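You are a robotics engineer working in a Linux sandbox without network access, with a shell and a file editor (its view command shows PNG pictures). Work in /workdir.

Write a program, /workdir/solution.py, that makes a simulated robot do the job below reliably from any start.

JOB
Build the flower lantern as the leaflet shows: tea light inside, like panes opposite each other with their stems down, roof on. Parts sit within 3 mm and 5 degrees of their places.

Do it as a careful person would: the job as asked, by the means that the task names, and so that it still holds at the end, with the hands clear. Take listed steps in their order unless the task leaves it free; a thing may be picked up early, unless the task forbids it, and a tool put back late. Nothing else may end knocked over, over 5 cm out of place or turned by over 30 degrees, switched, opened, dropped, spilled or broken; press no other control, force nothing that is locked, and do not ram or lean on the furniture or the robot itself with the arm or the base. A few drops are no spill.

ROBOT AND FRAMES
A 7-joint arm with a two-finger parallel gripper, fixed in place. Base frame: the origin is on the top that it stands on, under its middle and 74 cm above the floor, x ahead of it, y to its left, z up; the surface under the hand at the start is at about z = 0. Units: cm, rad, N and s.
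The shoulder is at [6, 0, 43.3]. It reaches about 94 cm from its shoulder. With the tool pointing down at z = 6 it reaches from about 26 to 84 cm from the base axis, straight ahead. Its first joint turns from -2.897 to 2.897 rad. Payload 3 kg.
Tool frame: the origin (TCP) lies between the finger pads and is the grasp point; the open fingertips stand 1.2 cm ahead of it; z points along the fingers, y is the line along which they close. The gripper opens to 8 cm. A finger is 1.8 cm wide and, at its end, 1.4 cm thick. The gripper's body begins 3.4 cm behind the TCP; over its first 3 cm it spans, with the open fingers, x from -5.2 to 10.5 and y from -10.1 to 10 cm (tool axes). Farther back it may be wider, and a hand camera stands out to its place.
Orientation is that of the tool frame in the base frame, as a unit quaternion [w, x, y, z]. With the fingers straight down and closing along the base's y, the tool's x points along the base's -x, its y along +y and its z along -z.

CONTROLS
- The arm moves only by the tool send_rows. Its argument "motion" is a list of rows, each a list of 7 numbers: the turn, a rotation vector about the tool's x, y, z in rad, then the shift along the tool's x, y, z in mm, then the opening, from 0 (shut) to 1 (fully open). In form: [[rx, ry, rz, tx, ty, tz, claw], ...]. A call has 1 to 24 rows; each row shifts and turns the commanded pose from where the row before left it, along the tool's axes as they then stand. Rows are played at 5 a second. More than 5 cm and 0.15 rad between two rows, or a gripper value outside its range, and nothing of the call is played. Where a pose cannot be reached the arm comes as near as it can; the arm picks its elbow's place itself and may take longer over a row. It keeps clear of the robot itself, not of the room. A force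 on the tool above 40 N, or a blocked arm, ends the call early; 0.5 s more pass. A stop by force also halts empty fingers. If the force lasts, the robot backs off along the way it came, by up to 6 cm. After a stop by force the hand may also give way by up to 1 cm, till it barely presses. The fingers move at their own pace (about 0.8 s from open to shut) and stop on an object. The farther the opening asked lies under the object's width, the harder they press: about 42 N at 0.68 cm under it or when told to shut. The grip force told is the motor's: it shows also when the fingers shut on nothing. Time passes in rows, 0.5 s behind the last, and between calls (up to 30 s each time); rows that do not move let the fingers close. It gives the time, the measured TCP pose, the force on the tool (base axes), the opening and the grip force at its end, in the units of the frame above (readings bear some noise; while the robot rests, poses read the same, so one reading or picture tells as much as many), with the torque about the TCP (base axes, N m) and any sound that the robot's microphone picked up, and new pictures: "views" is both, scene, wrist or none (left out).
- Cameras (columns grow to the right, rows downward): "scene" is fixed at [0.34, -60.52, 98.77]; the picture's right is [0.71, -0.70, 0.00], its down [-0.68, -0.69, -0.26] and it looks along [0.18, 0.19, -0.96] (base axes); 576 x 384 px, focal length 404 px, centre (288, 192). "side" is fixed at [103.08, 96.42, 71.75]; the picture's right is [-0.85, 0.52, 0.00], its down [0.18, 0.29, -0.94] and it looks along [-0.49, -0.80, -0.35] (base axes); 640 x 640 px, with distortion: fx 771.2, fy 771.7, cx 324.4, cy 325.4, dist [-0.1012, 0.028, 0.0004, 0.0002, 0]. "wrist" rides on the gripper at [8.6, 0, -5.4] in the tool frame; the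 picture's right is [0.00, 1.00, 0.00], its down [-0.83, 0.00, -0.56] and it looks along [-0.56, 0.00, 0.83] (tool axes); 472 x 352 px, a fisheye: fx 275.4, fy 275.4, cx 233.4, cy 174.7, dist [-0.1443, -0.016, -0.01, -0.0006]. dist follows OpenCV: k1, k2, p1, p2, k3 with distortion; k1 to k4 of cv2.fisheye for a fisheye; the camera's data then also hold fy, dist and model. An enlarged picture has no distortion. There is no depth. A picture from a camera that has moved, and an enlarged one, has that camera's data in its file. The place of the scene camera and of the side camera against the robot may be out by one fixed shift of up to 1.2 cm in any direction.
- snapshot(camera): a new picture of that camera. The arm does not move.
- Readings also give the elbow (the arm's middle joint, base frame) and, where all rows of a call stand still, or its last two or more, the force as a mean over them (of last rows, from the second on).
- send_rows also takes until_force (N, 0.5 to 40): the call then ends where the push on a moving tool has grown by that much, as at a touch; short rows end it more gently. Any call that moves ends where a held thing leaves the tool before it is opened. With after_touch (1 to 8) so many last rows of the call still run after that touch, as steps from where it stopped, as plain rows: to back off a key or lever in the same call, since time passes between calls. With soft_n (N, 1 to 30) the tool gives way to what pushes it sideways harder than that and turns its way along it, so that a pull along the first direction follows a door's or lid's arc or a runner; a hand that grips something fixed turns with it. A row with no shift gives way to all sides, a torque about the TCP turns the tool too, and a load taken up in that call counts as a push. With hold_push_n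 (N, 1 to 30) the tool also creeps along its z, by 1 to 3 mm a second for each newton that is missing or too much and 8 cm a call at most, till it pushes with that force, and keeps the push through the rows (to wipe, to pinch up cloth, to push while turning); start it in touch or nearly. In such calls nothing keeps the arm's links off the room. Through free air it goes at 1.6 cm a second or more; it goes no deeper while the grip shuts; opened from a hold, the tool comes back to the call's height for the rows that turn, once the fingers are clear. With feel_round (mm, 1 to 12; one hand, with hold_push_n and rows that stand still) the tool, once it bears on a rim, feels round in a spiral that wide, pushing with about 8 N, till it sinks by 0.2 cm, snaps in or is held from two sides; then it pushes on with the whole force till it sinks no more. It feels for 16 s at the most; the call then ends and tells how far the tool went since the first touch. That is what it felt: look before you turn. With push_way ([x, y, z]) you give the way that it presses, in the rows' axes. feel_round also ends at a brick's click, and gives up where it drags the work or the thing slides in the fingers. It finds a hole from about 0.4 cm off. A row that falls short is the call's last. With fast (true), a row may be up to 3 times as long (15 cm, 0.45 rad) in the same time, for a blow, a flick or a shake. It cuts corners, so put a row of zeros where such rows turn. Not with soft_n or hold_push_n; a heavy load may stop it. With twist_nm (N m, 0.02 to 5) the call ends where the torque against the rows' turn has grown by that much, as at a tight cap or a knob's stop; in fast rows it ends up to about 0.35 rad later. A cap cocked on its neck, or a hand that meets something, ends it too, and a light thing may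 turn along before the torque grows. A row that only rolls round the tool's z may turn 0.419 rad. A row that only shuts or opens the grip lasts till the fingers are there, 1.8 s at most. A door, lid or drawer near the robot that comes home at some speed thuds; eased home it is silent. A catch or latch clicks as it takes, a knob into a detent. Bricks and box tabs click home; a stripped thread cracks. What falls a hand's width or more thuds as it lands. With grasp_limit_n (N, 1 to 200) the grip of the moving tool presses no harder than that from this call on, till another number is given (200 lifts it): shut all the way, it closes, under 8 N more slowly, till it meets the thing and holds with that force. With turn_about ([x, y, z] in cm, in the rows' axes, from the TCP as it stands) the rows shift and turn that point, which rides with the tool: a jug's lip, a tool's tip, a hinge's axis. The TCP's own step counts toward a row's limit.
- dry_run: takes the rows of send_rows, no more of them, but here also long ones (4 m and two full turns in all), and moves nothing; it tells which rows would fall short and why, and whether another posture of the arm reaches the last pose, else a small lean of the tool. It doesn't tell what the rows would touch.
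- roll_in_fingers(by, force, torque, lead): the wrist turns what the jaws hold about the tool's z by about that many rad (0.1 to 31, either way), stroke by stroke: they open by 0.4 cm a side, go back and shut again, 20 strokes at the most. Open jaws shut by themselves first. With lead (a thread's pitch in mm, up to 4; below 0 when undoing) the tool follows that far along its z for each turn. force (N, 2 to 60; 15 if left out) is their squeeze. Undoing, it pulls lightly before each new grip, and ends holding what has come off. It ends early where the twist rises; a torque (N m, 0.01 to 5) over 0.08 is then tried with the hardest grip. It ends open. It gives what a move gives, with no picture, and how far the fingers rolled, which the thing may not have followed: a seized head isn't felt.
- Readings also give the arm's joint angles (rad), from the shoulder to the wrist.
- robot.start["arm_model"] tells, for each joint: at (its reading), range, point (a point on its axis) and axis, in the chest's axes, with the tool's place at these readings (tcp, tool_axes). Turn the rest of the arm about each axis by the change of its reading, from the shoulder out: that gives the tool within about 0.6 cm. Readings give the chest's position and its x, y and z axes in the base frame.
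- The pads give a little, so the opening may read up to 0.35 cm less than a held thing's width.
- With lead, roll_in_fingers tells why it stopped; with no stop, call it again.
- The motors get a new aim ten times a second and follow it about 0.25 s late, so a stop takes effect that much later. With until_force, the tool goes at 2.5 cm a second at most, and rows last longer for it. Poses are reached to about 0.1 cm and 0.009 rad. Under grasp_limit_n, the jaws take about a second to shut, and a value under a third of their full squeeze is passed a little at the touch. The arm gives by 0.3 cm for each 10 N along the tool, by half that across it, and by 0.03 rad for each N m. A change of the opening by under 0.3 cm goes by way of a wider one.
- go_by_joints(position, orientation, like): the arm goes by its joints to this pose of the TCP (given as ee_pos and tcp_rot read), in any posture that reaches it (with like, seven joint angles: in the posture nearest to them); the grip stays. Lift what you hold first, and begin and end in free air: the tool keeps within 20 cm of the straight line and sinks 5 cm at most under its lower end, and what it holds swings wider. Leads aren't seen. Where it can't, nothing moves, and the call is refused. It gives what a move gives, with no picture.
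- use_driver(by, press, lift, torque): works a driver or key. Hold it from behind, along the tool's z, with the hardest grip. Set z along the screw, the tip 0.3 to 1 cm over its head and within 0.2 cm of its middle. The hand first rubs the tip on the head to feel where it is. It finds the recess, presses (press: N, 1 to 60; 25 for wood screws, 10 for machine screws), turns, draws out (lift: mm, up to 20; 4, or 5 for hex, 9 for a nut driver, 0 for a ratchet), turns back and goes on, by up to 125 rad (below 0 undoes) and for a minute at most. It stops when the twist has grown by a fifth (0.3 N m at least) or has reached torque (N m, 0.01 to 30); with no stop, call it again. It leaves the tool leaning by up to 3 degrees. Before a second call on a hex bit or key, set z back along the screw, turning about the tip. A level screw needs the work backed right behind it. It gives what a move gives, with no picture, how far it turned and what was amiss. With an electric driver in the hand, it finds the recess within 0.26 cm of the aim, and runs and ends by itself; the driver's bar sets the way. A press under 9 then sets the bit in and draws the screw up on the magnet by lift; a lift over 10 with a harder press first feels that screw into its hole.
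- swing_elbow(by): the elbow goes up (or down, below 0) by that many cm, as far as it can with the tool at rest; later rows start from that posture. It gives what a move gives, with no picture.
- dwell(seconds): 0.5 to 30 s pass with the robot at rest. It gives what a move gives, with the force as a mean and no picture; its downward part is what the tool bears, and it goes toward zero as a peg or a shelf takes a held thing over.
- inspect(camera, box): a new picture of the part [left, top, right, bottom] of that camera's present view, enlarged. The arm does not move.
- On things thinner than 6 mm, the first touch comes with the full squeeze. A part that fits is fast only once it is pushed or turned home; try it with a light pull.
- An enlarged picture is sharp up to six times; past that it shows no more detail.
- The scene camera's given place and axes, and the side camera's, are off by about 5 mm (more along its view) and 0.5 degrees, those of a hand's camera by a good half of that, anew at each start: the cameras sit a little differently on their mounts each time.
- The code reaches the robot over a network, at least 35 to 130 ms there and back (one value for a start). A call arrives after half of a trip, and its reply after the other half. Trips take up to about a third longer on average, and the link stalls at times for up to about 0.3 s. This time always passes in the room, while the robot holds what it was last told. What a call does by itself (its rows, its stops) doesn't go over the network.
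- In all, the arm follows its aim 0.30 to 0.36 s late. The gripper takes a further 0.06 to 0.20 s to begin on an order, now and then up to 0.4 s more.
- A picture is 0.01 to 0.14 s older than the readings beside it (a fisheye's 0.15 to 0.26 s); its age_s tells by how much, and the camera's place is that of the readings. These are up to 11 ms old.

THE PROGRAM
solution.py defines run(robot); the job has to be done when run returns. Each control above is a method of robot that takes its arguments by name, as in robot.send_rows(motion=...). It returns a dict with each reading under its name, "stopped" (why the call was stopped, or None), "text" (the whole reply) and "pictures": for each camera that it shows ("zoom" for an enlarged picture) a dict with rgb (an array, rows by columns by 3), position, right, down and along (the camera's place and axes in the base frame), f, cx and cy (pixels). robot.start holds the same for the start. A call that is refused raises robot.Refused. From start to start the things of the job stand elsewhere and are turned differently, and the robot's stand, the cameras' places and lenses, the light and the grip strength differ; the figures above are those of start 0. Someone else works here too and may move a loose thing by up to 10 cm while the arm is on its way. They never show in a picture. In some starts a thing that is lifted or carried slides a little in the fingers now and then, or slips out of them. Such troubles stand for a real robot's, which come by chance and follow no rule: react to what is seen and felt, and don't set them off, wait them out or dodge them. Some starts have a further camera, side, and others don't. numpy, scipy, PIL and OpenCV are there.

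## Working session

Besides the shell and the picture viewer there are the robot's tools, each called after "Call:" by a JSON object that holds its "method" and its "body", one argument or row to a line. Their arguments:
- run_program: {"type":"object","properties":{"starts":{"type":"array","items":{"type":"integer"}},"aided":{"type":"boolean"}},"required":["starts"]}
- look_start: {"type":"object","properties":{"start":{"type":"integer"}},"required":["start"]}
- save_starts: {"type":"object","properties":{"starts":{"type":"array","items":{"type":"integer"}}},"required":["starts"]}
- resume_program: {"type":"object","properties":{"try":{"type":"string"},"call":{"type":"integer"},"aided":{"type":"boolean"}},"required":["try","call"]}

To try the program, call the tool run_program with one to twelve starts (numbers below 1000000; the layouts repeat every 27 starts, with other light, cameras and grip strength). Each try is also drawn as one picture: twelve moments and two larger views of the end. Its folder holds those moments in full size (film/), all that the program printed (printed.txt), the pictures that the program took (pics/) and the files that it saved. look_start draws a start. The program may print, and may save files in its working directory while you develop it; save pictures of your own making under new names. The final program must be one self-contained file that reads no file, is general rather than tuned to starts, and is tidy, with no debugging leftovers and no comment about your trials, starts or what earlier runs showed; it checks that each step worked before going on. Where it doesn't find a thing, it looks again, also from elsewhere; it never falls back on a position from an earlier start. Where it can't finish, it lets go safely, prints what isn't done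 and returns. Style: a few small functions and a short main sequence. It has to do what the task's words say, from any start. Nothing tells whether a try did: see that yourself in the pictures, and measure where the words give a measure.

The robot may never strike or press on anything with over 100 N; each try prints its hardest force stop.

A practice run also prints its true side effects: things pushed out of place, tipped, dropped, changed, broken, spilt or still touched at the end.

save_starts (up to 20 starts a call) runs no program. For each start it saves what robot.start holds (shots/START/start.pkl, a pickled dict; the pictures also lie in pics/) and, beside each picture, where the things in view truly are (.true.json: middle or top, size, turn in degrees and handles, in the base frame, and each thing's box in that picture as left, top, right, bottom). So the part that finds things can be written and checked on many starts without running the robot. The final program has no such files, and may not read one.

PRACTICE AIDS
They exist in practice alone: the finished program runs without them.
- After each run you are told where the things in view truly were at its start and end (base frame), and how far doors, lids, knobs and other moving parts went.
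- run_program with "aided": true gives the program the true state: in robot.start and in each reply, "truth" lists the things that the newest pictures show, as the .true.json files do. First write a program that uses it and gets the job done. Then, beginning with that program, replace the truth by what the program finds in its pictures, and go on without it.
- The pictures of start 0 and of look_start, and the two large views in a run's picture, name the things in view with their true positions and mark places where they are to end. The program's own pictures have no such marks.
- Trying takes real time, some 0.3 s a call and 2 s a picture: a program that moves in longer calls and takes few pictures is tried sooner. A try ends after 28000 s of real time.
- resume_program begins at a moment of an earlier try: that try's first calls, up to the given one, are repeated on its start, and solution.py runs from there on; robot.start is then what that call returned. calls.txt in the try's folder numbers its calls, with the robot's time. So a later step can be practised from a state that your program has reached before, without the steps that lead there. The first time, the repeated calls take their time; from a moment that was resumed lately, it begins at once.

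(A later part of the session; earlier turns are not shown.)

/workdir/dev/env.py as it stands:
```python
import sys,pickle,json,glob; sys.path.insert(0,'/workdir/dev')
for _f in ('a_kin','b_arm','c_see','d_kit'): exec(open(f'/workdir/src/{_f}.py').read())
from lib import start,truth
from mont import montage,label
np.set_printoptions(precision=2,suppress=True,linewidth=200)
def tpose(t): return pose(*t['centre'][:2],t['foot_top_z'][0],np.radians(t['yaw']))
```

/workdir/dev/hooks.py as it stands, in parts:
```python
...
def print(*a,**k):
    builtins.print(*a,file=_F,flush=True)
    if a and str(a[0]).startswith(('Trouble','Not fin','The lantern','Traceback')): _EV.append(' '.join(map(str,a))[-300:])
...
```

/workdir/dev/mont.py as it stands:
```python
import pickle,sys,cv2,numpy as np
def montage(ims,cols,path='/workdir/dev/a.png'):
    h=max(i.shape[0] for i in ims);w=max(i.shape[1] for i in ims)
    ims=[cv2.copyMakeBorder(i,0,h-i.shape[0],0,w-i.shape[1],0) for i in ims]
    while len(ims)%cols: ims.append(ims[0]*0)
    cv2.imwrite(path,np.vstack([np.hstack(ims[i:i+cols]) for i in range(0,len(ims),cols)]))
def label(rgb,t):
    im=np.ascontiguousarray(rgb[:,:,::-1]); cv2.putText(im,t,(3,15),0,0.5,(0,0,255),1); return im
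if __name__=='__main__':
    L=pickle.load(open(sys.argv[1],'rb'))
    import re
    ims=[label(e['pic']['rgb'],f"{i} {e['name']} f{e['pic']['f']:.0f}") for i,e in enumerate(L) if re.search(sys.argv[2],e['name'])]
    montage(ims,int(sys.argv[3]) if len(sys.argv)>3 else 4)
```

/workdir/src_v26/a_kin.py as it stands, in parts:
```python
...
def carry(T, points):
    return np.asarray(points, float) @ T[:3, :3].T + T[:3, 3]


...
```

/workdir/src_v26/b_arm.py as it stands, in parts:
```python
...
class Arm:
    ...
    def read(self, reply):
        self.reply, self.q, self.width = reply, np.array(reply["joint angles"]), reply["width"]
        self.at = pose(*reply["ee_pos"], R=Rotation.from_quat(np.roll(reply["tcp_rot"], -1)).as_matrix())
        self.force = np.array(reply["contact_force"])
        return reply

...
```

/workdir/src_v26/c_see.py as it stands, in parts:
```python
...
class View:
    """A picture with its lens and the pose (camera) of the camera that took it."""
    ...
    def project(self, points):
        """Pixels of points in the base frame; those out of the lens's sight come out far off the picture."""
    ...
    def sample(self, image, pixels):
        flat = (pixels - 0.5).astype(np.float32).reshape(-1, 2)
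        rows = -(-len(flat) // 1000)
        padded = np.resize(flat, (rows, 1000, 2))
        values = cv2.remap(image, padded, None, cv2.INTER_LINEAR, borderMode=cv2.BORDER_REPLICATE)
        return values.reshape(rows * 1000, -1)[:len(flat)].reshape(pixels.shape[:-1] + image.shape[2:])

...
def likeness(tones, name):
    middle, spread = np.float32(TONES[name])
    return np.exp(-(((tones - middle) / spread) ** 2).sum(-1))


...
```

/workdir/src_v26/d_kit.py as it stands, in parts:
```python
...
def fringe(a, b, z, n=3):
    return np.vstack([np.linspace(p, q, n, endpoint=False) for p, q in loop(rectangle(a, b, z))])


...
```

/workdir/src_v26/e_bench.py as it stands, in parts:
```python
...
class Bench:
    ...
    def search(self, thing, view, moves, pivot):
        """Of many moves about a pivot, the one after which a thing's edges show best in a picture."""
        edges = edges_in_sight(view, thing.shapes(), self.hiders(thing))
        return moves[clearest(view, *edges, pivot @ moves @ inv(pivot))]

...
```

```bash
cd /workdir && awk '/forced drop carry tea/{f=1} f' runs/027_start71024/log.txt | grep -E 'light ok|COLOUR_MATCH tea|clasp|see_held|Trouble|stopped in|passed its|PLAN_G|thud' | cut -c1-185 | head -40
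```

```text
Trouble forced drop carry tea light [ 21.  -80.5   8.6]
Trouble: the tea light has slipped out
LOC confirm tea light ok 0.71 pic [33] f275 [ 21.2 -80.5   2. ] d [0.24 0.54 0.06] [0.   0.   0.16] ERR [-0.06  0.24  0.06] yaw 1.7 tilt 0
COLOUR_MATCH tea light 0.36 0.71 ERR [-0.06  0.24  0.06] yaw 1.7 tilt 0
LOC confirm tea light ok 0.78 pic [39] f795 [ 21.2 -80.6   2.2] d [-0.06 -0.17  0.2 ] [ 0.  0. -0.] ERR [-0.09  0.07  0.27] yaw 1.7 tilt 0
PLAN_GRIP tea light h 2.0 lean -0.30 q [-1.43  1.36  0.06  0.9   0.03  0.59 -0.3 ]
LOC clasp tea light ok 0.84 pic [40] f371 [ 21.3 -80.7   1.9] d [ 0.11 -0.14  0.  ] [ 0. -0. -0.] ERR [ 0.04 -0.04 -0.  ] yaw 1.7 tilt 0
LOC see_held tea light ok 0.71 pic [41] f236 [ 21.3 -80.8   6.3] d [ 0.01 -0.05  0.05] [ 0.  0. -0.] ERR [ 0.01 -0.09  0.12] yaw 1.7 tilt 0
LOC see_held tea light ok 0.71 pic [42] f236 [ 23.5 -44.3   8.2] d [ 0.   -0.03  0.03] [-0.001 -0.    -0.   ] ERR [0.1  0.03 0.08] yaw 1.3 tilt 0
   118 send 146.1 [23.37, -44.35, 5.07] F [-0.8  2.2  0. ] T [-0.02, -0.03, 0.02] w 3.58 32.0 stopped in row 10: the force on the tool changed by as much  
LOC see_held tea light ok 0.65 pic [44] f236 [ 23.5 -44.3   6.4] d [ 0.   -0.03  0.03] [-0.001 -0.     0.   ] ERR [0.04 0.06 0.05] yaw 1.5 tilt 0
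   126 send 154.3 [23.34, -44.3, 5.05] F [ 1.5 -1.   0.1] T [-0.02, 0.0, -0.03] w 3.58 32.3 stopped in row 7: the force on the tool changed by as much a 
LOC see_held tea light ok 0.67 pic [46] f236 [ 23.5 -44.2   6.4] d [ 0.01 -0.03  0.03] [-0.001 -0.    -0.   ] ERR [0.07 0.08 0.03] yaw 1.3 tilt 0
   132 send 160.5 [23.33, -44.42, 5.2] F [-0.4 -0.3  0.7] T [-0.02, 0.02, 0.02] w 3.58 32.0 stopped in row 8: the force on the tool changed by as much a 
LOC see_held tea light ok 0.71 pic [48] f236 [ 23.4 -44.3   3.3] d [-0.02  0.06 -3.04] [-0.005 -0.002 -0.   ] ERR [-0.02  0.01 -3.01] yaw 1.3 tilt 0
LOC see_held tea light ok 0.75 pic [50] f236 [ 23.6 -44.2   9.5] d [ 0.01 -0.05  0.05] [-0.005 -0.001  0.   ] ERR [0.1  0.02 0.1 ] yaw 1.4 tilt 0
   149 send 183.4 [23.22, -44.33, 5.17] F [-0.2  0.8  0.4] T [-0.02, 0.03, 0.02] w 3.58 31.6 stopped in row 6: the force on the tool changed by as much a 
LOC see_held tea light ok 0.67 pic [52] f236 [ 23.3 -44.3   6.4] d [ 0.01 -0.03  0.04] [-0.005 -0.001  0.   ] ERR [0.11 0.03 0.04] yaw 1.4 tilt 0
   153 send 186.4 [23.34, -44.4, 5.93] F [-1.3  1.6  4.5] T [0.03, 0.05, 0.0] w 0.75 31.9 stopped in row 3: the force on the tool changed by as much a 
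Trouble: the tea light has slipped out
Trouble: not all parts in the post holder are plain to see
LOC confirm tea light ok 0.57 pic [81] f275 [62.9 13.1  1.9] d [-0.57  2.12  0.03] [0. 0. 0.] ERR [ 19.63  45.92 -37.67] yaw 1.0 tilt 50
COLOUR_MATCH tea light 0.00 0.57 ERR [ 19.63  45.92 -37.67] yaw 1.0 tilt 50
LOC confirm tea light ok 0.59 pic [81] f275 [46.5 12.9  1.9] d [0.03 2.44 0.03] [0.   0.   0.12] ERR [  3.23  45.74 -37.67] yaw -1.1 tilt 50
COLOUR_MATCH tea light 0.00 0.59 ERR [  3.23  45.74 -37.67] yaw -1.1 tilt 50
LOC confirm tea light ok 0.45 pic [83] f275 [29.6 10.8  1.9] d [-2.38  1.76 -0.04] [ 0.    0.   -0.12] ERR [ 35.72  58.96 -37.84] yaw -1.4 tilt 50
COLOUR_MATCH tea light 0.13 0.45 ERR [ 35.72  58.96 -37.84] yaw -1.4 tilt 50
LOC confirm tea light ok 0.48 pic [83] f275 [26.9 11.1  1.9] d [ 0.9   2.07 -0.04] [ 0.    0.   -0.16] ERR [ 33.    59.27 -37.84] yaw 0.8 tilt 50
COLOUR_MATCH tea light 0.12 0.48 ERR [ 33.    59.27 -37.84] yaw 0.8 tilt 50
LOC confirm tea light ok 0.46 pic [84] f275 [ 34.8 -11.2   1.9] d [-2.7   0.78  0.  ] [ 0.    0.   -0.12] ERR [ -3.3   -0.12 -37.6 ] yaw 1.1 tilt 48
COLOUR_MATCH tea light 0.37 0.46 ERR [ -3.3   -0.12 -37.6 ] yaw 1.1 tilt 48
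LOC confirm tea light ok 0.44 pic [86] f275 [26.4 11.7  1.9] d [-2.07  1.74 -0.03] [ 0.    0.   -0.12] ERR [ 38.33  40.54 -37.73] yaw 0.6 tilt 48
COLOUR_MATCH tea light 0.21 0.44 ERR [ 38.33  40.54 -37.73] yaw 0.6 tilt 48
LOC confirm tea light ok 0.61 pic [87] f275 [83.6 20.4  1.9] d [ 3.11 -2.11  0.04] [0.   0.   0.12] ERR [ 25.11  21.19 -37.46] yaw -0.1 tilt 44
COLOUR_MATCH tea light 0.05 0.61 ERR [ 25.11  21.19 -37.46] yaw -0.1 tilt 44
LOC confirm tea light ok 0.57 pic [87] f275 [77.4 15.2  1.9] d [ 2.44  0.17 -0.02] [0.   0.   0.16] ERR [ 18.94  15.97 -37.52] yaw 2.2 tilt 44
COLOUR_MATCH tea light 0.09 0.57 ERR [ 18.94  15.97 -37.52] yaw 2.2 tilt 44
LOC confirm tea light ok 0.45 pic [88] f275 [42.3 12.4  1.9] d [0.84 2.45 0.01] [ 0.    0.   -0.16] ERR [ 22.54  41.35 -37.59] yaw 1.3 tilt 44
COLOUR_MATCH tea light 0.03 0.45 ERR [ 22.54  41.35 -37.59] yaw 1.3 tilt 44
LOC confirm tea light ok 0.42 pic [88] f275 [54.2 11.8  1.9] d [ 1.22  1.78 -0.01] [ 0.    0.   -0.04] ERR [ 34.42  40.68 -37.61] yaw -0.8 tilt 44
```

```bash
cd /workdir && awk '/^LOC see_held tea light ok 0.71 pic \[41\]/{f=1} f' runs/027_start71024/log.txt | head -72 | cut -c1-175; grep CALIB runs/027_start71024/log.txt
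```

```text
LOC see_held tea light ok 0.71 pic [41] f236 [ 21.3 -80.8   6.3] d [ 0.01 -0.05  0.05] [ 0.  0. -0.] ERR [ 0.01 -0.09  0.12] yaw 1.7 tilt 0
   109 go_b 133.3 [21.23, -80.54, 10.4] F [-0.2 -0.2  0.3] T [0.02, 0.0, 0.02] w 3.58 32.0 q [-1.4   1.25  0.01  1.    0.1   0.6  -0.32] dq 0.00  
   110 go_b 135.5 [25.0, -66.2, 17.19] F [-0.4 -0.6 -0.3] T [-0.03, -0.01, -0.05] w 3.58 32.3 q [-1.23  0.74 -0.09  1.7   0.35  0.63 -1.27] dq 0.01  
   111 go_b 137.7 [23.27, -44.35, 21.3] F [1.  0.2 0.5] T [0.0, 0.0, 0.03] w 3.58 32.1 q [-1.05  0.23 -0.2   2.41  0.6   0.65 -2.23] dq 0.00  
   112 go_b 139.1 [23.29, -44.4, 8.33] F [ 0.2  0.8 -0.2] T [0.05, -0.02, 0.0] w 3.58 32.0 q [-1.2   0.58  0.    2.3   0.82  0.41 -2.47] dq 0.01  
   113 dwel 140.2 [23.3, -44.37, 8.32] F [ 0.2 -0.1  0.1] T [-0.03, -0.03, 0.02] w 3.58 31.5  
LOC see_held tea light ok 0.71 pic [42] f236 [ 23.5 -44.3   8.2] d [ 0.   -0.03  0.03] [-0.001 -0.    -0.   ] ERR [0.1  0.03 0.08] yaw 1.3 tilt 0
LOC put base ok 0.95 pic [43] f275 [ 23.5 -44.2   1.5] d [0.02 0.01 0.  ] [0.    0.    0.003] ERR [ 0.03 -0.04 -0.05] yaw -0.1 tilt 0
   116 send 142.5 [23.27, -44.29, 5.75] F [-0.4 -0.2 -0.2] T [-0.01, 0.01, -0.01] w 3.58 32.1  
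   117 send 143.6 [23.32, -44.37, 5.63] F [ 1.1 -0.4 -0.1] T [-0.01, -0.03, 0.0] w 3.58 32.8  
   118 send 146.1 [23.37, -44.35, 5.07] F [-0.8  2.2  0. ] T [-0.02, -0.03, 0.02] w 3.58 32.0 stopped in row 10: the force on the tool changed by as much  
LOWER False tea light [-0.02 -0.04  0.43] yaw -0.0 up [ 0.001 -0.001]
   119 send 147.6 [23.35, -44.44, 6.49] F [ 0.3  0.4 -0.1] T [0.01, 0.02, 0.03] w 3.58 31.9  
LOC see_held tea light ok 0.65 pic [44] f236 [ 23.5 -44.3   6.4] d [ 0.   -0.03  0.03] [-0.001 -0.     0.   ] ERR [0.04 0.06 0.05] yaw 1.5 tilt 0
LOC put base ok 0.91 pic [45] f275 [ 23.5 -44.2   1.5] d [-0.03  0.02  0.  ] [ 0.     0.    -0.001] ERR [ 0.01 -0.02 -0.05] yaw -0.1 tilt 0
   122 send 149.1 [23.32, -44.4, 5.67] F [-0.1  0.7  0.8] T [-0.02, -0.01, -0.05] w 3.58 32.4  
   123 send 150.2 [23.37, -44.33, 5.58] F [-0.2  0.1 -0.6] T [0.01, 0.04, -0.01] w 3.58 32.1  
   124 send 151.2 [23.29, -44.27, 5.49] F [ 0.8 -0.1 -0.2] T [0.03, -0.01, -0.02] w 3.58 32.2  
   125 send 152.3 [23.34, -44.31, 5.4] F [ 1.1  0.2 -0.1] T [-0.01, -0.03, 0.0] w 3.58 31.8  
   126 send 154.3 [23.34, -44.3, 5.05] F [ 1.5 -1.   0.1] T [-0.02, 0.0, -0.03] w 3.58 32.3 stopped in row 7: the force on the tool changed by as much a 
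LOWER False tea light [ 0.01 -0.03  0.41] yaw -0.0 up [ 0.001 -0.001]
   127 send 155.8 [23.28, -44.32, 6.57] F [-0.3 -0.2  0.2] T [-0.02, -0.02, -0.01] w 3.58 32.5  
LOC see_held tea light ok 0.67 pic [46] f236 [ 23.5 -44.2   6.4] d [ 0.01 -0.03  0.03] [-0.001 -0.    -0.   ] ERR [0.07 0.08 0.03] yaw 1.3 tilt 0
LOC put base ok 0.92 pic [47] f275 [ 23.5 -44.2   1.5] d [ 0.02 -0.02  0.  ] [ 0.     0.    -0.001] ERR [ 0.02 -0.04 -0.05] yaw -0.2 tilt 0
   130 send 157.3 [23.28, -44.38, 5.76] F [-0.3 -0.9 -0.1] T [-0.03, -0.03, 0.01] w 3.58 32.2  
   131 send 158.4 [23.36, -44.42, 5.67] F [-0.2 -1.   0.3] T [-0.03, -0.01, 0.01] w 3.58 32.0  
   132 send 160.5 [23.33, -44.42, 5.2] F [-0.4 -0.3  0.7] T [-0.02, 0.02, 0.02] w 3.58 32.0 stopped in row 8: the force on the tool changed by as much a 
LOWER False tea light [-0.02  0.    0.56] yaw 0.0 up [ 0.001 -0.   ]
   133 send 161.8 [23.28, -44.34, 6.5] F [-1.   0.1  0.7] T [-0.02, 0.01, 0.01] w 3.58 32.2  
LOC see_held tea light ok 0.71 pic [48] f236 [ 23.4 -44.3   3.3] d [-0.02  0.06 -3.04] [-0.005 -0.002 -0.   ] ERR [-0.02  0.01 -3.01] yaw 1.3 tilt 0
LOC put base ok 0.81 pic [49] f275 [ 23.5 -44.2   1.5] d [0.01 0.01 0.  ] [0. 0. 0.] ERR [ 0.03 -0.04 -0.05] yaw -0.2 tilt 0
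   136 send 163.9 [23.45, -44.19, 8.81] F [ 0.3  0.5 -0.4] T [-0.02, -0.02, 0.0] w 3.58 32.2  
   137 send 165.0 [23.56, -44.29, 8.67] F [ 0.2  0.1 -0.4] T [-0.02, 0.0, 0.0] w 3.58 31.9  
   138 send 166.1 [23.56, -44.28, 8.67] F [ 0.7  0.  -0.6] T [0.01, 0.0, -0.02] w 3.58 32.1  
   139 send 167.1 [23.4, -44.29, 8.58] F [ 0.2  0.3 -0.1] T [-0.05, 0.04, 0.02] w 3.58 32.4  
   140 send 170.2 [23.37, -44.3, 7.67] F [-0.1  0.3 -0.3] T [-0.02, 0.03, 0.0] w 3.58 32.2  
   141 send 173.7 [23.42, -44.23, 6.43] F [ 0.1  0.1 -0.2] T [0.02, -0.02, 0.02] w 3.58 32.0  
LOWER False tea light [ 0.04  0.07 -1.28] yaw 0.1 up [-0.008  0.001]
   142 send 175.6 [23.39, -44.29, 9.62] F [ 0.5  0.2 -0.2] T [0.02, 0.0, 0.02] w 3.58 32.1  
LOC see_held tea light ok 0.75 pic [50] f236 [ 23.6 -44.2   9.5] d [ 0.01 -0.05  0.05] [-0.005 -0.001  0.   ] ERR [0.1  0.02 0.1 ] yaw 1.4 tilt 0
LOC put base ok 0.94 pic [51] f110 [ 23.5 -44.2   1.5] d [-0.04  0.01  0.  ] [0.    0.    0.001] ERR [-0.   -0.02 -0.05] yaw -0.1 tilt 0
   145 send 178.3 [23.11, -44.35, 5.78] F [-0.4  0.3 -1. ] T [-0.01, 0.01, 0.01] w 3.58 32.2  
   146 send 179.4 [23.13, -44.36, 5.68] F [-0.3  0.6  0.5] T [-0.01, -0.01, -0.02] w 3.58 32.1  
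   147 send 180.5 [23.25, -44.37, 5.57] F [ 0.3  0.  -0.4] T [-0.01, 0.01, 0.02] w 3.58 31.7  
   148 send 181.6 [23.27, -44.38, 5.47] F [0.3 0.4 0.5] T [-0.03, 0.01, -0.06] w 3.58 32.1  
   149 send 183.4 [23.22, -44.33, 5.17] F [-0.2  0.8  0.4] T [-0.02, 0.03, 0.02] w 3.58 31.6 stopped in row 6: the force on the tool changed by as much a 
LOWER False tea light [ 0.02 -0.03  0.55] yaw 0.0 up [-0.007 -0.001]
   150 send 184.7 [23.12, -44.37, 6.57] F [ 0.2  0.2 -1.2] T [0.01, 0.01, -0.02] w 3.58 31.9  
LOC see_held tea light ok 0.67 pic [52] f236 [ 23.3 -44.3   6.4] d [ 0.01 -0.03  0.04] [-0.005 -0.001  0.   ] ERR [0.11 0.03 0.04] yaw 1.4 tilt 0
LOC put base ok 0.92 pic [53] f275 [ 23.5 -44.2   1.5] d [0.04 0.01 0.  ] [ 0.     0.    -0.001] ERR [ 0.04 -0.02 -0.05] yaw -0.2 tilt 0
   153 send 186.4 [23.34, -44.4, 5.93] F [-1.3  1.6  4.5] T [0.03, 0.05, 0.0] w 0.75 31.9 stopped in row 3: the force on the tool changed by as much a 
LOWER False tea light [0.   0.11 1.3 ] yaw 0.0 up [0.    0.003]
   154 send 187.7 [23.34, -44.36, 6.77] F [ 0.3 -0.8  0.3] T [0.0, 0.03, -0.01] w 0.75 32.9  
Trouble: the tea light has slipped out
   155 dwel 188.7 [23.34, -44.38, 6.78] F [ 0.1 -0.2 -0.2] T [-0.02, -0.02, -0.01] w 0.75 31.8  
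   156 send 191.6 [23.39, -44.41, 20.82] F [-0.5  0.2 -0.2] T [0.02, 0.02, 0.02] w 0.74 31.5  
   157 go_b 193.3 [28.32, -36.73, 30.35] F [ 0.2 -0.3 -0.9] T [-0.02, -0.01, 0.0] w 0.74 32.2 q [-0.94 -0.09 -0.08  2.51 -0.04  0.85 -1.68] dq 0.07  
   158 go_b 195.1 [26.58, -33.68, 40.85] F [ 0.   0.5 -0.9] T [0.0, -0.02, 0.02] w 0.74 31.9 q [-0.87 -0.41  0.08  2.6  -0.65  1.1  -1.15] dq 0.01  
   159 dwel 196.1 [26.58, -33.68, 40.84] F [ 0.1 -0.1 -0.1] T [-0.01, -0.02, -0.02] w 0.74 32.7  
LOC confirm leaflet ok 0.74 pic [54] f275 [ 53.8 -46.5  13.3] d [-0.   -0.13  0.07] [ 0.  0. -0.] ERR [ 0.18 -0.45  0.02] yaw 0.5 tilt 0
COLOUR_MATCH leaflet 0.53 0.74 ERR [ 0.18 -0.45  0.02] yaw 0.5 tilt 0
LOC confirm leaflet ok 0.85 pic [55] f194 [ 53.8 -46.4  13.7] d [-0.11  0.02  0.4 ] [ 0.     0.    -0.001] ERR [ 0.22 -0.35  0.42] yaw 0.5 tilt 0
LOC confirm base ok 0.97 pic [54] f275 [ 23.5 -44.3   1.5] d [-0.02 -0.08 -0.02] [ 0.     0.    -0.002] ERR [ 0.   -0.09 -0.07] yaw -0.3 tilt 0
COLOUR_MATCH base 0.78 0.97 ERR [ 0.   -0.09 -0.07] yaw -0.3 tilt 0
LOC confirm base ok 0.90 pic [56] f876 [ 23.5 -44.2   1.6] d [-0.02  0.05  0.04] [0. 0. 0.] ERR [-0.   -0.03 -0.02] yaw -0.3 tilt 0
LOC confirm roof ok 0.83 pic [54] f275 [ 24.8 -10.7   2.7] d [-0.02  0.02 -0.1 ] [ 0.     0.    -0.016] ERR [ 0.04  0.06 -0.1 ] yaw -1.2 tilt 0
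COLOUR_MATCH roof 0.63 0.83 ERR [ 0.04  0.06 -0.1 ] yaw -1.2 tilt 0
LOC confirm roof ok 0.82 pic [57] f807 [ 24.9 -10.7   2.7] d [ 0.03  0.04 -0.04] [0.    0.    0.017] ERR [ 0.07  0.1  -0.13] yaw -0.3 tilt 0
LOC confirm post holder ok 0.65 pic [54] f275 [ 16.7 -25.9   1.4] d [-0.04 -0.02 -0.09] [ 0.     0.    -0.002] ERR [-0.02 -0.03 -0.09] yaw 0.2 tilt 0
COLOUR_MATCH post holder 0.73 0.65 ERR [-0.02 -0.03 -0.09] yaw 0.2 tilt 0
LOC confirm post holder ok 0.80 pic [58] f876 [ 16.7 -25.9   1.5] d [0.02 0.06 0.05] [0.    0.    0.001] ERR [ 0.01  0.03 -0.04] yaw 0.2 tilt 0
LOC confirm pane rack ok 0.78 pic [54] f275 [ 13.5 -63.1   1.4] d [-0.05  0.02 -0.06] [0.    0.    0.004] 
CALIBRATE [ 8.514 -0.053 -5.25 ] ERR [ 0.04 -0.   -0.05] yaw -0.2 tilt 0
```

```bash
cd /workdir && python3 - <<'E'
import glob,re,collections
st=collections.defaultdict(collections.Counter); W=collections.defaultdict(list)
for d in sorted(glob.glob('runs/02[0-7]_*')):
    n=0; w=None
    for l in open(d+'/log.txt'):
        m=re.search(r' w (\d\.\d+) ',l)
        if m: w=float(m.group(1))
        m=re.match(r'LOWER (True|False) (.*?) \[',l)
        if m:
            n+=1; k=m.group(2).split()[-1]; W[k].append(w)
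            if m.group(1)=='True': st[k][n]+=1; n=0
        if l.startswith('PLAN_GRIP'): n=0
for k in st: print(k,sorted(st[k].items()),sorted(W[k])[:6])
E
python3 dev/sum.py runs/02[0-7]_* | grep -E '\| bad' | cut -c1-170
```

```text
light [(1, 56), (2, 9), (3, 2), (5, 1), (9, 1)] [0.72, 0.75, 3.55, 3.55, 3.58, 3.58]
post [(1, 247), (2, 25), (3, 3), (5, 1), (14, 1)] [1.71, 1.72, 1.72, 1.73, 1.73, 1.73]
pane [(1, 224), (2, 3), (4, 2)] [0.0, 0.0, 0.0, 0.01, 0.28, 0.28]
roof [(1, 54)] [2.46, 2.47, 2.48, 2.49, 2.49, 2.49]
at_home pane good 229 [0.   0.55 0.59] 0.8 | bad 173 [0.81 0.8  0.7 ] | maxerr 12.82
at_home post good 258 [0.86 0.88 0.89] 0.97 | bad 93 [0.98 0.98 0.97] | maxerr 0.16
at_home roof good 54 [0.75 0.79 0.8 ] 0.875 | bad 0 [] | maxerr 0.19
at_home tea light good 68 [0.79 0.81 0.81] 0.89 | bad 15 [1.   1.   0.53] | maxerr 22.44
clasp fallen pane good 0 []  | bad 1 [1.] | maxerr 0.03
clasp fallen post good 0 []  | bad 31 [0.99 0.99 0.99] | maxerr 65.36
clasp pane good 211 [0.63 0.68 0.71] 0.86 | bad 0 [] | maxerr 0.17
clasp post good 245 [0.89 0.91 0.91] 0.97 | bad 5 [0.99 0.98 0.98] | maxerr 0.16
clasp roof good 47 [0.76 0.76 0.76] 0.85 | bad 1 [0.17] | maxerr 0.14
clasp tea light good 66 [0.7  0.81 0.83] 0.905 | bad 4 [0.51 0.2  0.12] | maxerr 0.90
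confirm base good 464 [0.65 0.7  0.71] 0.91 | bad 0 [] | maxerr 0.93
confirm fallen pane good 0 []  | bad 23 [0.98 0.92 0.85] | maxerr 35.41
confirm fallen post good 0 []  | bad 74 [0.97 0.97 0.96] | maxerr 65.38
confirm leaflet good 424 [0.62 0.65 0.65] 0.86 | bad 12 [0.83 0.66 0.66] | maxerr 83.68
confirm pane rack good 114 [0.62 0.64 0.65] 0.85 | bad 0 [] | maxerr 0.77
confirm post holder good 345 [0.65 0.66 0.68] 0.87 | bad 0 [] | maxerr 0.85
confirm roof good 437 [0.44 0.6  0.62] 0.86 | bad 1 [0.87] | maxerr 1.14
confirm tea light good 149 [0.32 0.64 0.74] 0.91 | bad 14 [0.89 0.87 0.85] | maxerr 1.33
confirmW base good 425 [0.63 0.66 0.66] 0.83 | bad 75 [0.55 0.5  0.43] | maxerr 0.78
confirmW fallen pane good 0 []  | bad 776 [0.99 0.99 0.98] | maxerr 108.87
confirmW fallen post good 0 []  | bad 309 [0.97 0.97 0.93] | maxerr 78.26
confirmW leaflet good 580 [0.31 0.4  0.4 ] 0.81 | bad 125 [0.98 0.86 0.76] | maxerr 83.66
confirmW pane rack good 116 [0.56 0.6  0.61] 0.795 | bad 30 [0.45 0.41 0.4 ] | maxerr 0.98
confirmW post holder good 345 [0.56 0.56 0.58] 0.8 | bad 61 [0.55 0.54 0.51] | maxerr 0.63
confirmW roof good 464 [0.44 0.45 0.47] 0.84 | bad 1038 [0.83 0.77 0.67] | maxerr 90.05
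confirmW tea light good 156 [0.38 0.39 0.41] 0.83 | bad 423 [0.86 0.79 0.77] | maxerr 114.48
pick pane good 53 [0.46 0.46 0.49] 0.84 | bad 0 [] | maxerr 0.15
pick post good 48 [0.91 0.92 0.92] 0.97 | bad 0 [] | maxerr 0.12
pick roof good 11 [0.71 0.76 0.76] 0.82 | bad 0 [] | maxerr 0.11
pick tea light good 13 [0.8  0.86 0.88] 0.92 | bad 2 [0.12 0.1 ] | maxerr 0.18
put base good 824 [0.61 0.62 0.63] 0.88 | bad 4 [0.68 0.67 0.66] | maxerr 0.35
read_stem fallen pane good 0 []  | bad 1 [0.31] | maxerr 0.00
see_held fallen pane good 0 []  | bad 2 [0.99 0.98] | maxerr 0.09
see_held fallen post good 0 []  | bad 30 [0.99 0.99 0.97] | maxerr 1.02
see_held pane good 492 [0.59 0.61 0.66] 0.89 | bad 155 [0.81 0.79 0.78] | maxerr 3.77
see_held post good 585 [0.54 0.55 0.55] 0.96 | bad 13 [0.98 0.98 0.97] | maxerr 1.39
see_held roof good 112 [0.56 0.63 0.65] 0.88 | bad 0 [] | maxerr 0.22
see_held tea light good 177 [0.54 0.59 0.6 ] 0.82 | bad 5 [0.71 0.46 0.34] | maxerr 3.01
take_stock pane good 939 [0.27 0.4  0.41] 0.88 | bad 422 [0.72 0.64 0.64] | maxerr 8.54
take_stock pane rack good 267 [0.62 0.65 0.65] 0.86 | bad 0 [] | maxerr 0.12
take_stock post good 549 [0.24 0.3  0.36] 0.91 | bad 463 [0.56 0.5  0.49] | maxerr 0.19
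take_stock post holder good 172 [0.72 0.73 0.76] 0.9 | bad 0 [] | maxerr 0.15
```

```bash
cd /workdir && python3 dev/sum.py runs/02[3-7]_* | grep -E 'FALSE\+.*see_held (pane|tea|roof)' | awk '{print $2,$4}' | uniq -c | tr '\n' ';'; echo;  python3 dev/sum.py runs/02[3-7]_* | grep -E 'FALSE\+.*see_held (pane|tea|roof)' | shuf -n 12 --random-source=solution.py; grep -c 'LOWER False tea' runs/02*/log.txt | grep -vE ':[012]$'; grep -c 'LOWER False post' runs/02*/log.txt | grep -vE ':[0123]$'; grep -l ' w 0.72' runs/02*/log.txt
```

```text
      1 027_start71024 tea;      1 027_start71028 tea;
FALSE+ 027_start71024 see_held tea light 0.71 pic 48 [-0.02  0.01 -3.01] 1.3
FALSE+ 027_start71028 see_held tea light 0.46 pic 47 [-0.27 -0.27 -1.22] -2.2
runs/021_start20/log.txt:8
runs/024_start743828/log.txt:4
runs/027_start71024/log.txt:6
runs/021_start5019/log.txt:5
runs/024_start206699/log.txt
```

```bash
cd /workdir && grep -E 'LOWER|PLAN_GRIP|see_held tea|put base' runs/021_start20/log.txt | head -28 | cut -c1-165; echo; grep -E 'LOWER|PLAN_GRIP|see_held tea|Trouble| w 0.7' runs/024_start743828/log.txt | head -12 | cut -c1-165; echo; grep -E 'LOWER|PLAN_GRIP|see_held tea|Trouble| w 0.7' runs/024_start206699/log.txt | head -12 | cut -c1-185; grep -n 'LOWER False post' runs/*/log.txt | cut -d: -f1 | uniq -c | sort -n | tail -3
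```

```text
READ_FLOWER True fern pane [ 57.  -33.5   6. ]
READ_FLOWER True daisy pane [ 57.3 -29.1   6. ]
READ_FLOWER True fern pane [ 57.6 -24.7   6. ]
READ_FLOWER True daisy pane [ 57.9 -20.3   6. ]
PLAN_GRIP tea light h 2.0 lean -0.30 q [-0.19  1.28  0.    1.06  0.08  0.51 -0.2 ]
LOC see_held tea light ok 0.76 pic [18] f256 [ 85.2 -15.4   6.4] d [0.02 0.01 0.04] [-0.001  0.006 -0.   ] ERR [ 0.21  0.06 -0.  ] yaw -0.9 tilt 0
LOC see_held tea light ok 0.75 pic [19] f256 [ 42.9 -22.2   7.6] d [ 0.07  0.02 -0.54] [ 0.    -0.002  0.   ] ERR [0.12 0.1  0.01] yaw -0.7 tilt 0
LOC put base ok 0.94 pic [20] f275 [ 42.7 -22.2   1.5] d [-0.14  0.05  0.  ] [0. 0. 0.] ERR [ 0.05  0.05 -0.05] yaw 0.0 tilt 0
LOWER False tea light [0.04 0.02 0.43] yaw -0.2 up [ 0.003 -0.004]
LOC see_held tea light ok 0.72 pic [21] f256 [ 42.8 -22.2   6.4] d [ 0.07  0.02 -0.54] [-0.    -0.001  0.   ] ERR [0.15 0.12 0.02] yaw -0.7 tilt 1
LOC put base ok 0.94 pic [22] f275 [ 42.8 -22.1   1.5] d [0.01 0.   0.  ] [ 0.     0.    -0.001] ERR [ 0.06  0.05 -0.05] yaw -0.0 tilt 0
LOWER False tea light [0.03 0.01 0.42] yaw 0.3 up [-0.003  0.004]
LOC see_held tea light ok 0.70 pic [23] f256 [ 42.7 -22.2   6.4] d [ 0.08  0.03 -0.53] [ 0.    -0.003  0.   ] ERR [ 0.12  0.14 -0.04] yaw -1.2 tilt 0
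LOC put base ok 0.93 pic [24] f275 [ 42.7 -22.1   1.5] d [-0.01  0.    0.  ] [0.    0.    0.002] ERR [ 0.05  0.05 -0.05] yaw 0.1 tilt 0
LOWER False tea light [0.11 0.05 0.41] yaw 0.2 up [-0.004  0.004]
LOC see_held tea light ok 0.73 pic [25] f256 [ 42.8 -22.2   6.4] d [ 0.07  0.02 -0.54] [-0.    -0.001  0.   ] ERR [ 0.13  0.12 -0.04] yaw -1.2 tilt 0
LOC put base ok 0.93 pic [26] f275 [ 42.8 -22.1   1.5] d [0.01 0.02 0.  ] [0.    0.    0.001] ERR [ 0.06  0.07 -0.05] yaw 0.1 tilt 0
LOWER False tea light [-0.04 -0.01  0.39] yaw -0.4 up [ 0.006 -0.006]
LOC see_held tea light ok 0.71 pic [27] f256 [ 42.8 -22.1   6.3] d [ 0.08  0.03 -0.53] [ 0.    -0.003  0.   ] ERR [0.11 0.09 0.04] yaw -0.8 tilt 1
LOC put base ok 0.93 pic [28] f275 [ 42.7 -22.1   1.5] d [-0.01 -0.01  0.  ] [ 0.     0.    -0.001] ERR [ 0.05  0.07 -0.05] yaw 0.0 tilt 0
LOWER False tea light [-0.01  0.07  0.49] yaw 0.1 up [-0.002  0.003]
LOC see_held tea light ok 0.71 pic [29] f256 [ 42.7 -22.1   6.3] d [ 0.08  0.03 -0.53] [ 0.    -0.004  0.001] ERR [0.1  0.12 0.04] yaw -1.4 tilt 0
LOC put base ok 0.93 pic [30] f275 [ 42.8 -22.1   1.5] d [ 0.   -0.01  0.  ] [ 0.     0.    -0.001] ERR [ 0.05  0.06 -0.05] yaw -0.0 tilt 0
LOWER False tea light [0.01 0.01 0.47] yaw 0.1 up [-0.003  0.003]
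LOC see_held tea light ok 0.75 pic [31] f256 [ 42.9 -22.2   6.4] d [ 0.07  0.02 -0.54] [-0.    -0.001  0.   ] ERR [ 0.18  0.18 -0.01] yaw -1.4 tilt 0
LOC put base ok 0.92 pic [32] f275 [ 42.8 -22.1   1.5] d [0.01 0.01 0.  ] [0.    0.    0.001] ERR [ 0.07  0.06 -0.05] yaw 0.0 tilt 0
LOWER False tea light [-0.04  0.05  0.45] yaw 0.2 up [-0.001 -0.006]
LOC see_held tea light ok 0.69 pic [33] f256 [ 42.7 -22.1   6.6] d [-0.09 -0.02 -0.38] [ 0.001 -0.004 -0.   ] ERR [-0.04  0.03  0.11] yaw -1.3 tilt 1

READ_FLOWER True fern pane [66.9  7.3  6. ]
READ_FLOWER True daisy pane [65.9 11.6  6. ]
READ_FLOWER True fern pane [64.9 15.9  6. ]
READ_FLOWER True daisy pane [63.9 20.2  6. ]
PLAN_GRIP tea light h 1.9 lean 0.00 q [ 0.51  0.7   0.01  2.2  -0.03  0.25 -0.97]
LOC see_held tea light ok 0.85 pic [24] f230 [51.8 26.4  6.3] d [0.01 0.01 0.01] [-0. -0. -0.] ERR [ 0.01 -0.03  0.06] yaw -1.8 tilt 0
LOC see_held tea light ok 0.86 pic [25] f230 [37.5  8.9  8.2] d [0.01 0.01 0.  ] [ 0.004  0.001 -0.   ] ERR [-0.02 -0.04 -0.01] yaw -1.8 tilt 0
LOWER False tea light [-0.13 -0.04  0.51] yaw 0.0 up [-0.    -0.003]
LOC see_held tea light ok 0.79 pic [27] f230 [37.6  8.8  6.4] d [0.01 0.   0.01] [ 0. -0. -0.] ERR [-0.02  0.01  0.02] yaw 1.9 tilt 0
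LOWER False tea light [-0.01 -0.05  0.4 ] yaw 0.1 up [ 0. -0.]
LOC see_held tea light ok 0.81 pic [29] f230 [37.7  9.   6.4] d [0.   0.01 0.01] [ 0.002  0.    -0.   ] ERR [-0.08 -0.03  0.04] yaw 2.1 tilt 0
LOWER False tea light [-0.09  0.1   0.41] yaw 0.1 up [-0.001 -0.   ]

READ_FLOWER True daisy pane [ 20.2 -63.5   6. ]
READ_FLOWER True fern pane [ 15.9 -63.2   6. ]
READ_FLOWER True daisy pane [ 11.5 -62.9   6. ]
READ_FLOWER True fern pane [  7.1 -62.6   6. ]
PLAN_GRIP tea light h 2.0 lean -0.30 q [-1.4   1.37  0.    0.89  0.11  0.59 -0.29]
LOC see_held tea light ok 0.74 pic [22] f244 [ 21.  -80.8   6.4] d [ 0.02 -0.06  0.06] [-0. -0. -0.] ERR [ 0.02 -0.05  0.09] yaw -0.6 tilt 0
LOC see_held tea light ok 0.66 pic [23] f244 [ 23.4 -44.2   8.2] d [ 0.02 -0.04  0.05] [-0.001 -0.001 -0.   ] ERR [0.03 0.03 0.02] yaw -0.6 tilt 0
   68 send 90.5 [23.3, -44.38, 6.34] F [-1.  -0.5  1.5] T [-0.07, 0.0, -0.01] w 0.72 36.7 stopped in row 7: the force on the tool changed by as much a 
LOWER False tea light [-0.06 -0.02  1.78] yaw 0.0 up [ 0.002 -0.001]
   69 send 91.9 [23.26, -44.32, 7.35] F [-0.1  1.3 -0.3] T [0.01, 0.03, 0.01] w 0.72 37.1  
Trouble: the tea light has slipped out
   70 dwel 93.0 [23.27, -44.32, 7.34] F [-0.3 -0.   0.5] T [0.02, -0.02, 0.0] w 0.71 37.1  
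      3 runs/019_start31009/log.txt
      5 runs/019_start33004/log.txt
      5 runs/021_start5019/log.txt
```

```bash
cd /workdir && cat > dev/fp.py <<'E'
exec(open('/workdir/dev/env.py').read())
import re
ims=[]
for d in sorted(glob.glob('runs/02[5-9]_*')):
    L=pickle.load(open(d+'/log.pkl','rb')); seen=[]
    for l in open(d+'/log.txt'):
        m=re.match(r'LOC (confirm|clasp) fallen post ok (\S+) pic \[(\d+)\] f(\d+) \[(.*?)\].*ERR \[(.*?)\]',l)
        if not m or m[4]=='275' or m[1]!='confirm': continue
        e=L[int(m[3])]; name,before,after,cam,at=e['fits'][0]; v=View(e['pic'],cam); err=np.array(m[6].split(),float)
        if any(np.linalg.norm(after[:2,3]-p)<0.5 for p in seen): continue
        seen.append(after[:2,3])
        def lk(P,t):
            px=v.project(carry(after,P)); return likeness(v.sample(v.tones,px),t)
        xs=np.linspace(-5,5,5)
        print(d[5:],'TRUE ' if np.linalg.norm(err)<0.8 else 'false',m[2],after[:3,3].round(1),err.round(1),'wood %.2f'%lk(fringe(5.3,0.4,1.6,4),'wood').mean(),'pale %.2f'%lk(fringe(7.8,2.6,0.5,4),'pale').mean(),'ends',lk([(7.6,0,0.9),(-7.6,0,0.9)],'pale'))
E
python3 dev/fp.py; grep -h 'COLOUR_MATCH fallen post' runs/02[5-7]*/log.txt | awk '{gsub(/[\[\]]/," "); e=sqrt($7*$7+$8*$8+$9*$9); if(e<0.8) print $4,$5}' | sort | tr '\n' ';'
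```

```text
025_start659108 TRUE  0.68 [ 34.6 -24.5   0.1] [0.  0.1 0. ] wood 0.15 pale 0.79 ends [0.93 0.79]
025_start70002 TRUE  0.92 [12.1 42.3 -0.1] [-0.1  0.  -0.1] wood 0.42 pale 0.90 ends [0.87 0.96]
025_start70016 false 0.65 [41.1 19.4 -0.1] [-0.2 -0.3 -1.5] wood 0.53 pale 0.58 ends [0.98 0.04]
025_start70021 false 0.73 [46.2 32.3  0.2] [22.  40.8 -6.2] wood 0.15 pale 0.59 ends [0.15 0.  ]
025_start70021 false 0.65 [68.5 13.1  0. ] [38.5 28.2 -3. ] wood 0.71 pale 0.43 ends [0. 0.]
025_start70021 false 0.71 [19.2 39.2 -0. ] [-5.  47.7 -6.3] wood 0.68 pale 0.31 ends [0. 0.]
025_start70021 false 0.61 [19.9  5.3  0. ] [-4.3 13.8 -6.3] wood 0.64 pale 0.44 ends [0.84 0.26]
025_start70021 false 0.62 [18.8 38.8 -0. ] [-5.4 47.3 -6.3] wood 0.59 pale 0.31 ends [0. 0.]
025_start70021 false 0.66 [55.1 32.3 -0. ] [30.9 40.8 -6.3] wood 0.15 pale 0.54 ends [0. 0.]
025_start70021 false 0.76 [ 74.2 -57.9   0. ] [ 44.2 -42.7  -3. ] wood 0.06 pale 0.33 ends [0.89 0.69]
027_start71011 false 0.62 [ 55.3 -52.7   0.1] [ 13.9 -21.2  -6.1] wood 0.52 pale 0.44 ends [0. 0.]
027_start71011 false 0.59 [18.  27.1 -0. ] [-3.8 34.9 -6.3] wood 0.00 pale 0.56 ends [1.   0.99]
027_start71011 false 0.66 [27.  32.5  0. ] [ 5.2 40.3 -6.3] wood 0.00 pale 0.47 ends [0.96 0.96]
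027_start71011 false 0.60 [71.5 33.8  0.1] [49.7 41.6 -6.2] wood 0.31 pale 0.29 ends [1. 0.]
027_start71011 false 0.62 [71.6 33.3 -0.2] [49.8 41.1 -6.5] wood 0.32 pale 0.29 ends [0.99 0.  ]
027_start71011 false 0.68 [ 9.6 49.1  0. ] [-12.2  56.9  -6.3] wood 0.00 pale 0.37 ends [0.61 0.86]
027_start71013 TRUE  0.97 [31.1 -0.1 -0. ] [-0.1 -0.2 -0. ] wood 0.43 pale 0.95 ends [0.93 0.98]
027_start71017 false 0.79 [ -6.1 -32.7  -0.1] [-42.6  -8.   -6.4] wood 0.21 pale 0.05 ends [0.   0.06]
027_start71017 false 0.76 [ -7.1 -31.5  -0. ] [-43.6  -6.8  -6.3] wood 0.25 pale 0.05 ends [0.   0.05]
027_start71017 false 0.81 [ 47.  -23.6  -0. ] [ 0.  -5.5 -5.3] wood 0.41 pale 0.49 ends [0.   0.77]
027_start71017 false 0.57 [ 69.6 -26.1   0. ] [ 12.  -18.8  -6.2] wood 0.80 pale 0.33 ends [0.   0.02]
027_start71020 TRUE  0.96 [ 27.4 -25.8  -0. ] [ 0. -0. -0.] wood 0.68 pale 0.97 ends [0.99 0.92]
027_start71020 false 0.73 [46.5 32.4  0. ] [32.8 56.  -6.2] wood 0.17 pale 0.42 ends [0.   0.71]
027_start71020 false 0.70 [15.  34.5 -0. ] [ 1.3 58.1 -6.2] wood 0.50 pale 0.34 ends [0. 0.]
027_start71028 TRUE  0.94 [15.8 41.4  0. ] [-0.   0.1  0. ] wood 0.44 pale 0.88 ends [0.8  0.99]
027_start71030 false 0.78 [-17.8 -15.6  -0.1] [-41.3   1.9  -6.4] wood 0.24 pale 0.16 ends [0.11 0.01]
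027_start71030 TRUE  0.90 [ 21.9 -34.6   0. ] [ 0. -0.  0.] wood 0.51 pale 0.97 ends [0.97 0.98]
027_start71034 TRUE  0.97 [ 51.  -14.3  -0.1] [-0.1  0.  -0.1] wood 0.61 pale 0.87 ends [1. 1.]
0.75 0.85;0.83 0.85;0.84 0.93;0.84 0.97;0.88 0.91;0.90 0.97;0.96 0.88;
```

```bash
cd /workdir && grep -h -A1 'COLOUR_MATCH fallen pane' runs/026*/log.txt | grep COLOUR | awk '{gsub(/[\[\]]/," "); e=sqrt($7*$7+$8*$8+$9*$9); printf "%s %s %s e%.0f;", (e<0.8?"T":"f"),$4,$5,e}' | tr ';' '\n' | sort | uniq -c | sort -k2,2 -k3,3nr | awk '$3>0.1' | tr '\n' ';'; echo; grep -h 'COLOUR_MATCH fallen post' runs/025_start70016/log.txt
```

```text
      1 T 0.49 0.98 e0;      2 T 0.49 0.97 e0;      3 T 0.47 0.98 e0;      1 T 0.45 0.98 e0;      1 T 0.37 0.99 e0;      1 f 0.42 0.79 e1;      1 f 0.39 0.75 e1;      1 f 0.36 0.78 e1;      1 f 0.27 0.82 e2;      1 f 0.26 0.79 e2;      1 f 0.25 0.69 e2;      1 f 0.21 0.57 e81;      1 f 0.19 0.80 e2;      1 f 0.18 0.64 e2;      1 f 0.17 0.84 e1;      1 f 0.16 0.57 e82;      1 f 0.16 0.70 e2;      1 f 0.16 0.81 e1;      1 f 0.16 0.86 e1;      1 f 0.15 0.84 e1;      1 f 0.15 0.86 e1;      1 f 0.14 0.71 e2;      1 f 0.14 0.72 e2;      1 f 0.13 0.69 e2;      1 f 0.13 0.70 e2;      1 f 0.13 0.71 e2;      1 f 0.12 0.68 e2;      1 f 0.12 0.68 e3;      1 f 0.12 0.72 e2;      1 f 0.11 0.68 e80;      1 f 0.11 0.81 e2;      1 f 0.11 0.93 e2;
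COLOUR_MATCH fallen post 0.61 0.72 ERR [17.72  1.86 -6.15] yaw -73.8 tilt 0
COLOUR_MATCH fallen post 0.72 0.69 ERR [ 0.18 -0.21 -1.4 ] yaw -86.7 tilt 101
COLOUR_MATCH fallen post 0.72 0.83 ERR [-0.32 -0.52 -1.39] yaw 89.1 tilt 101
```

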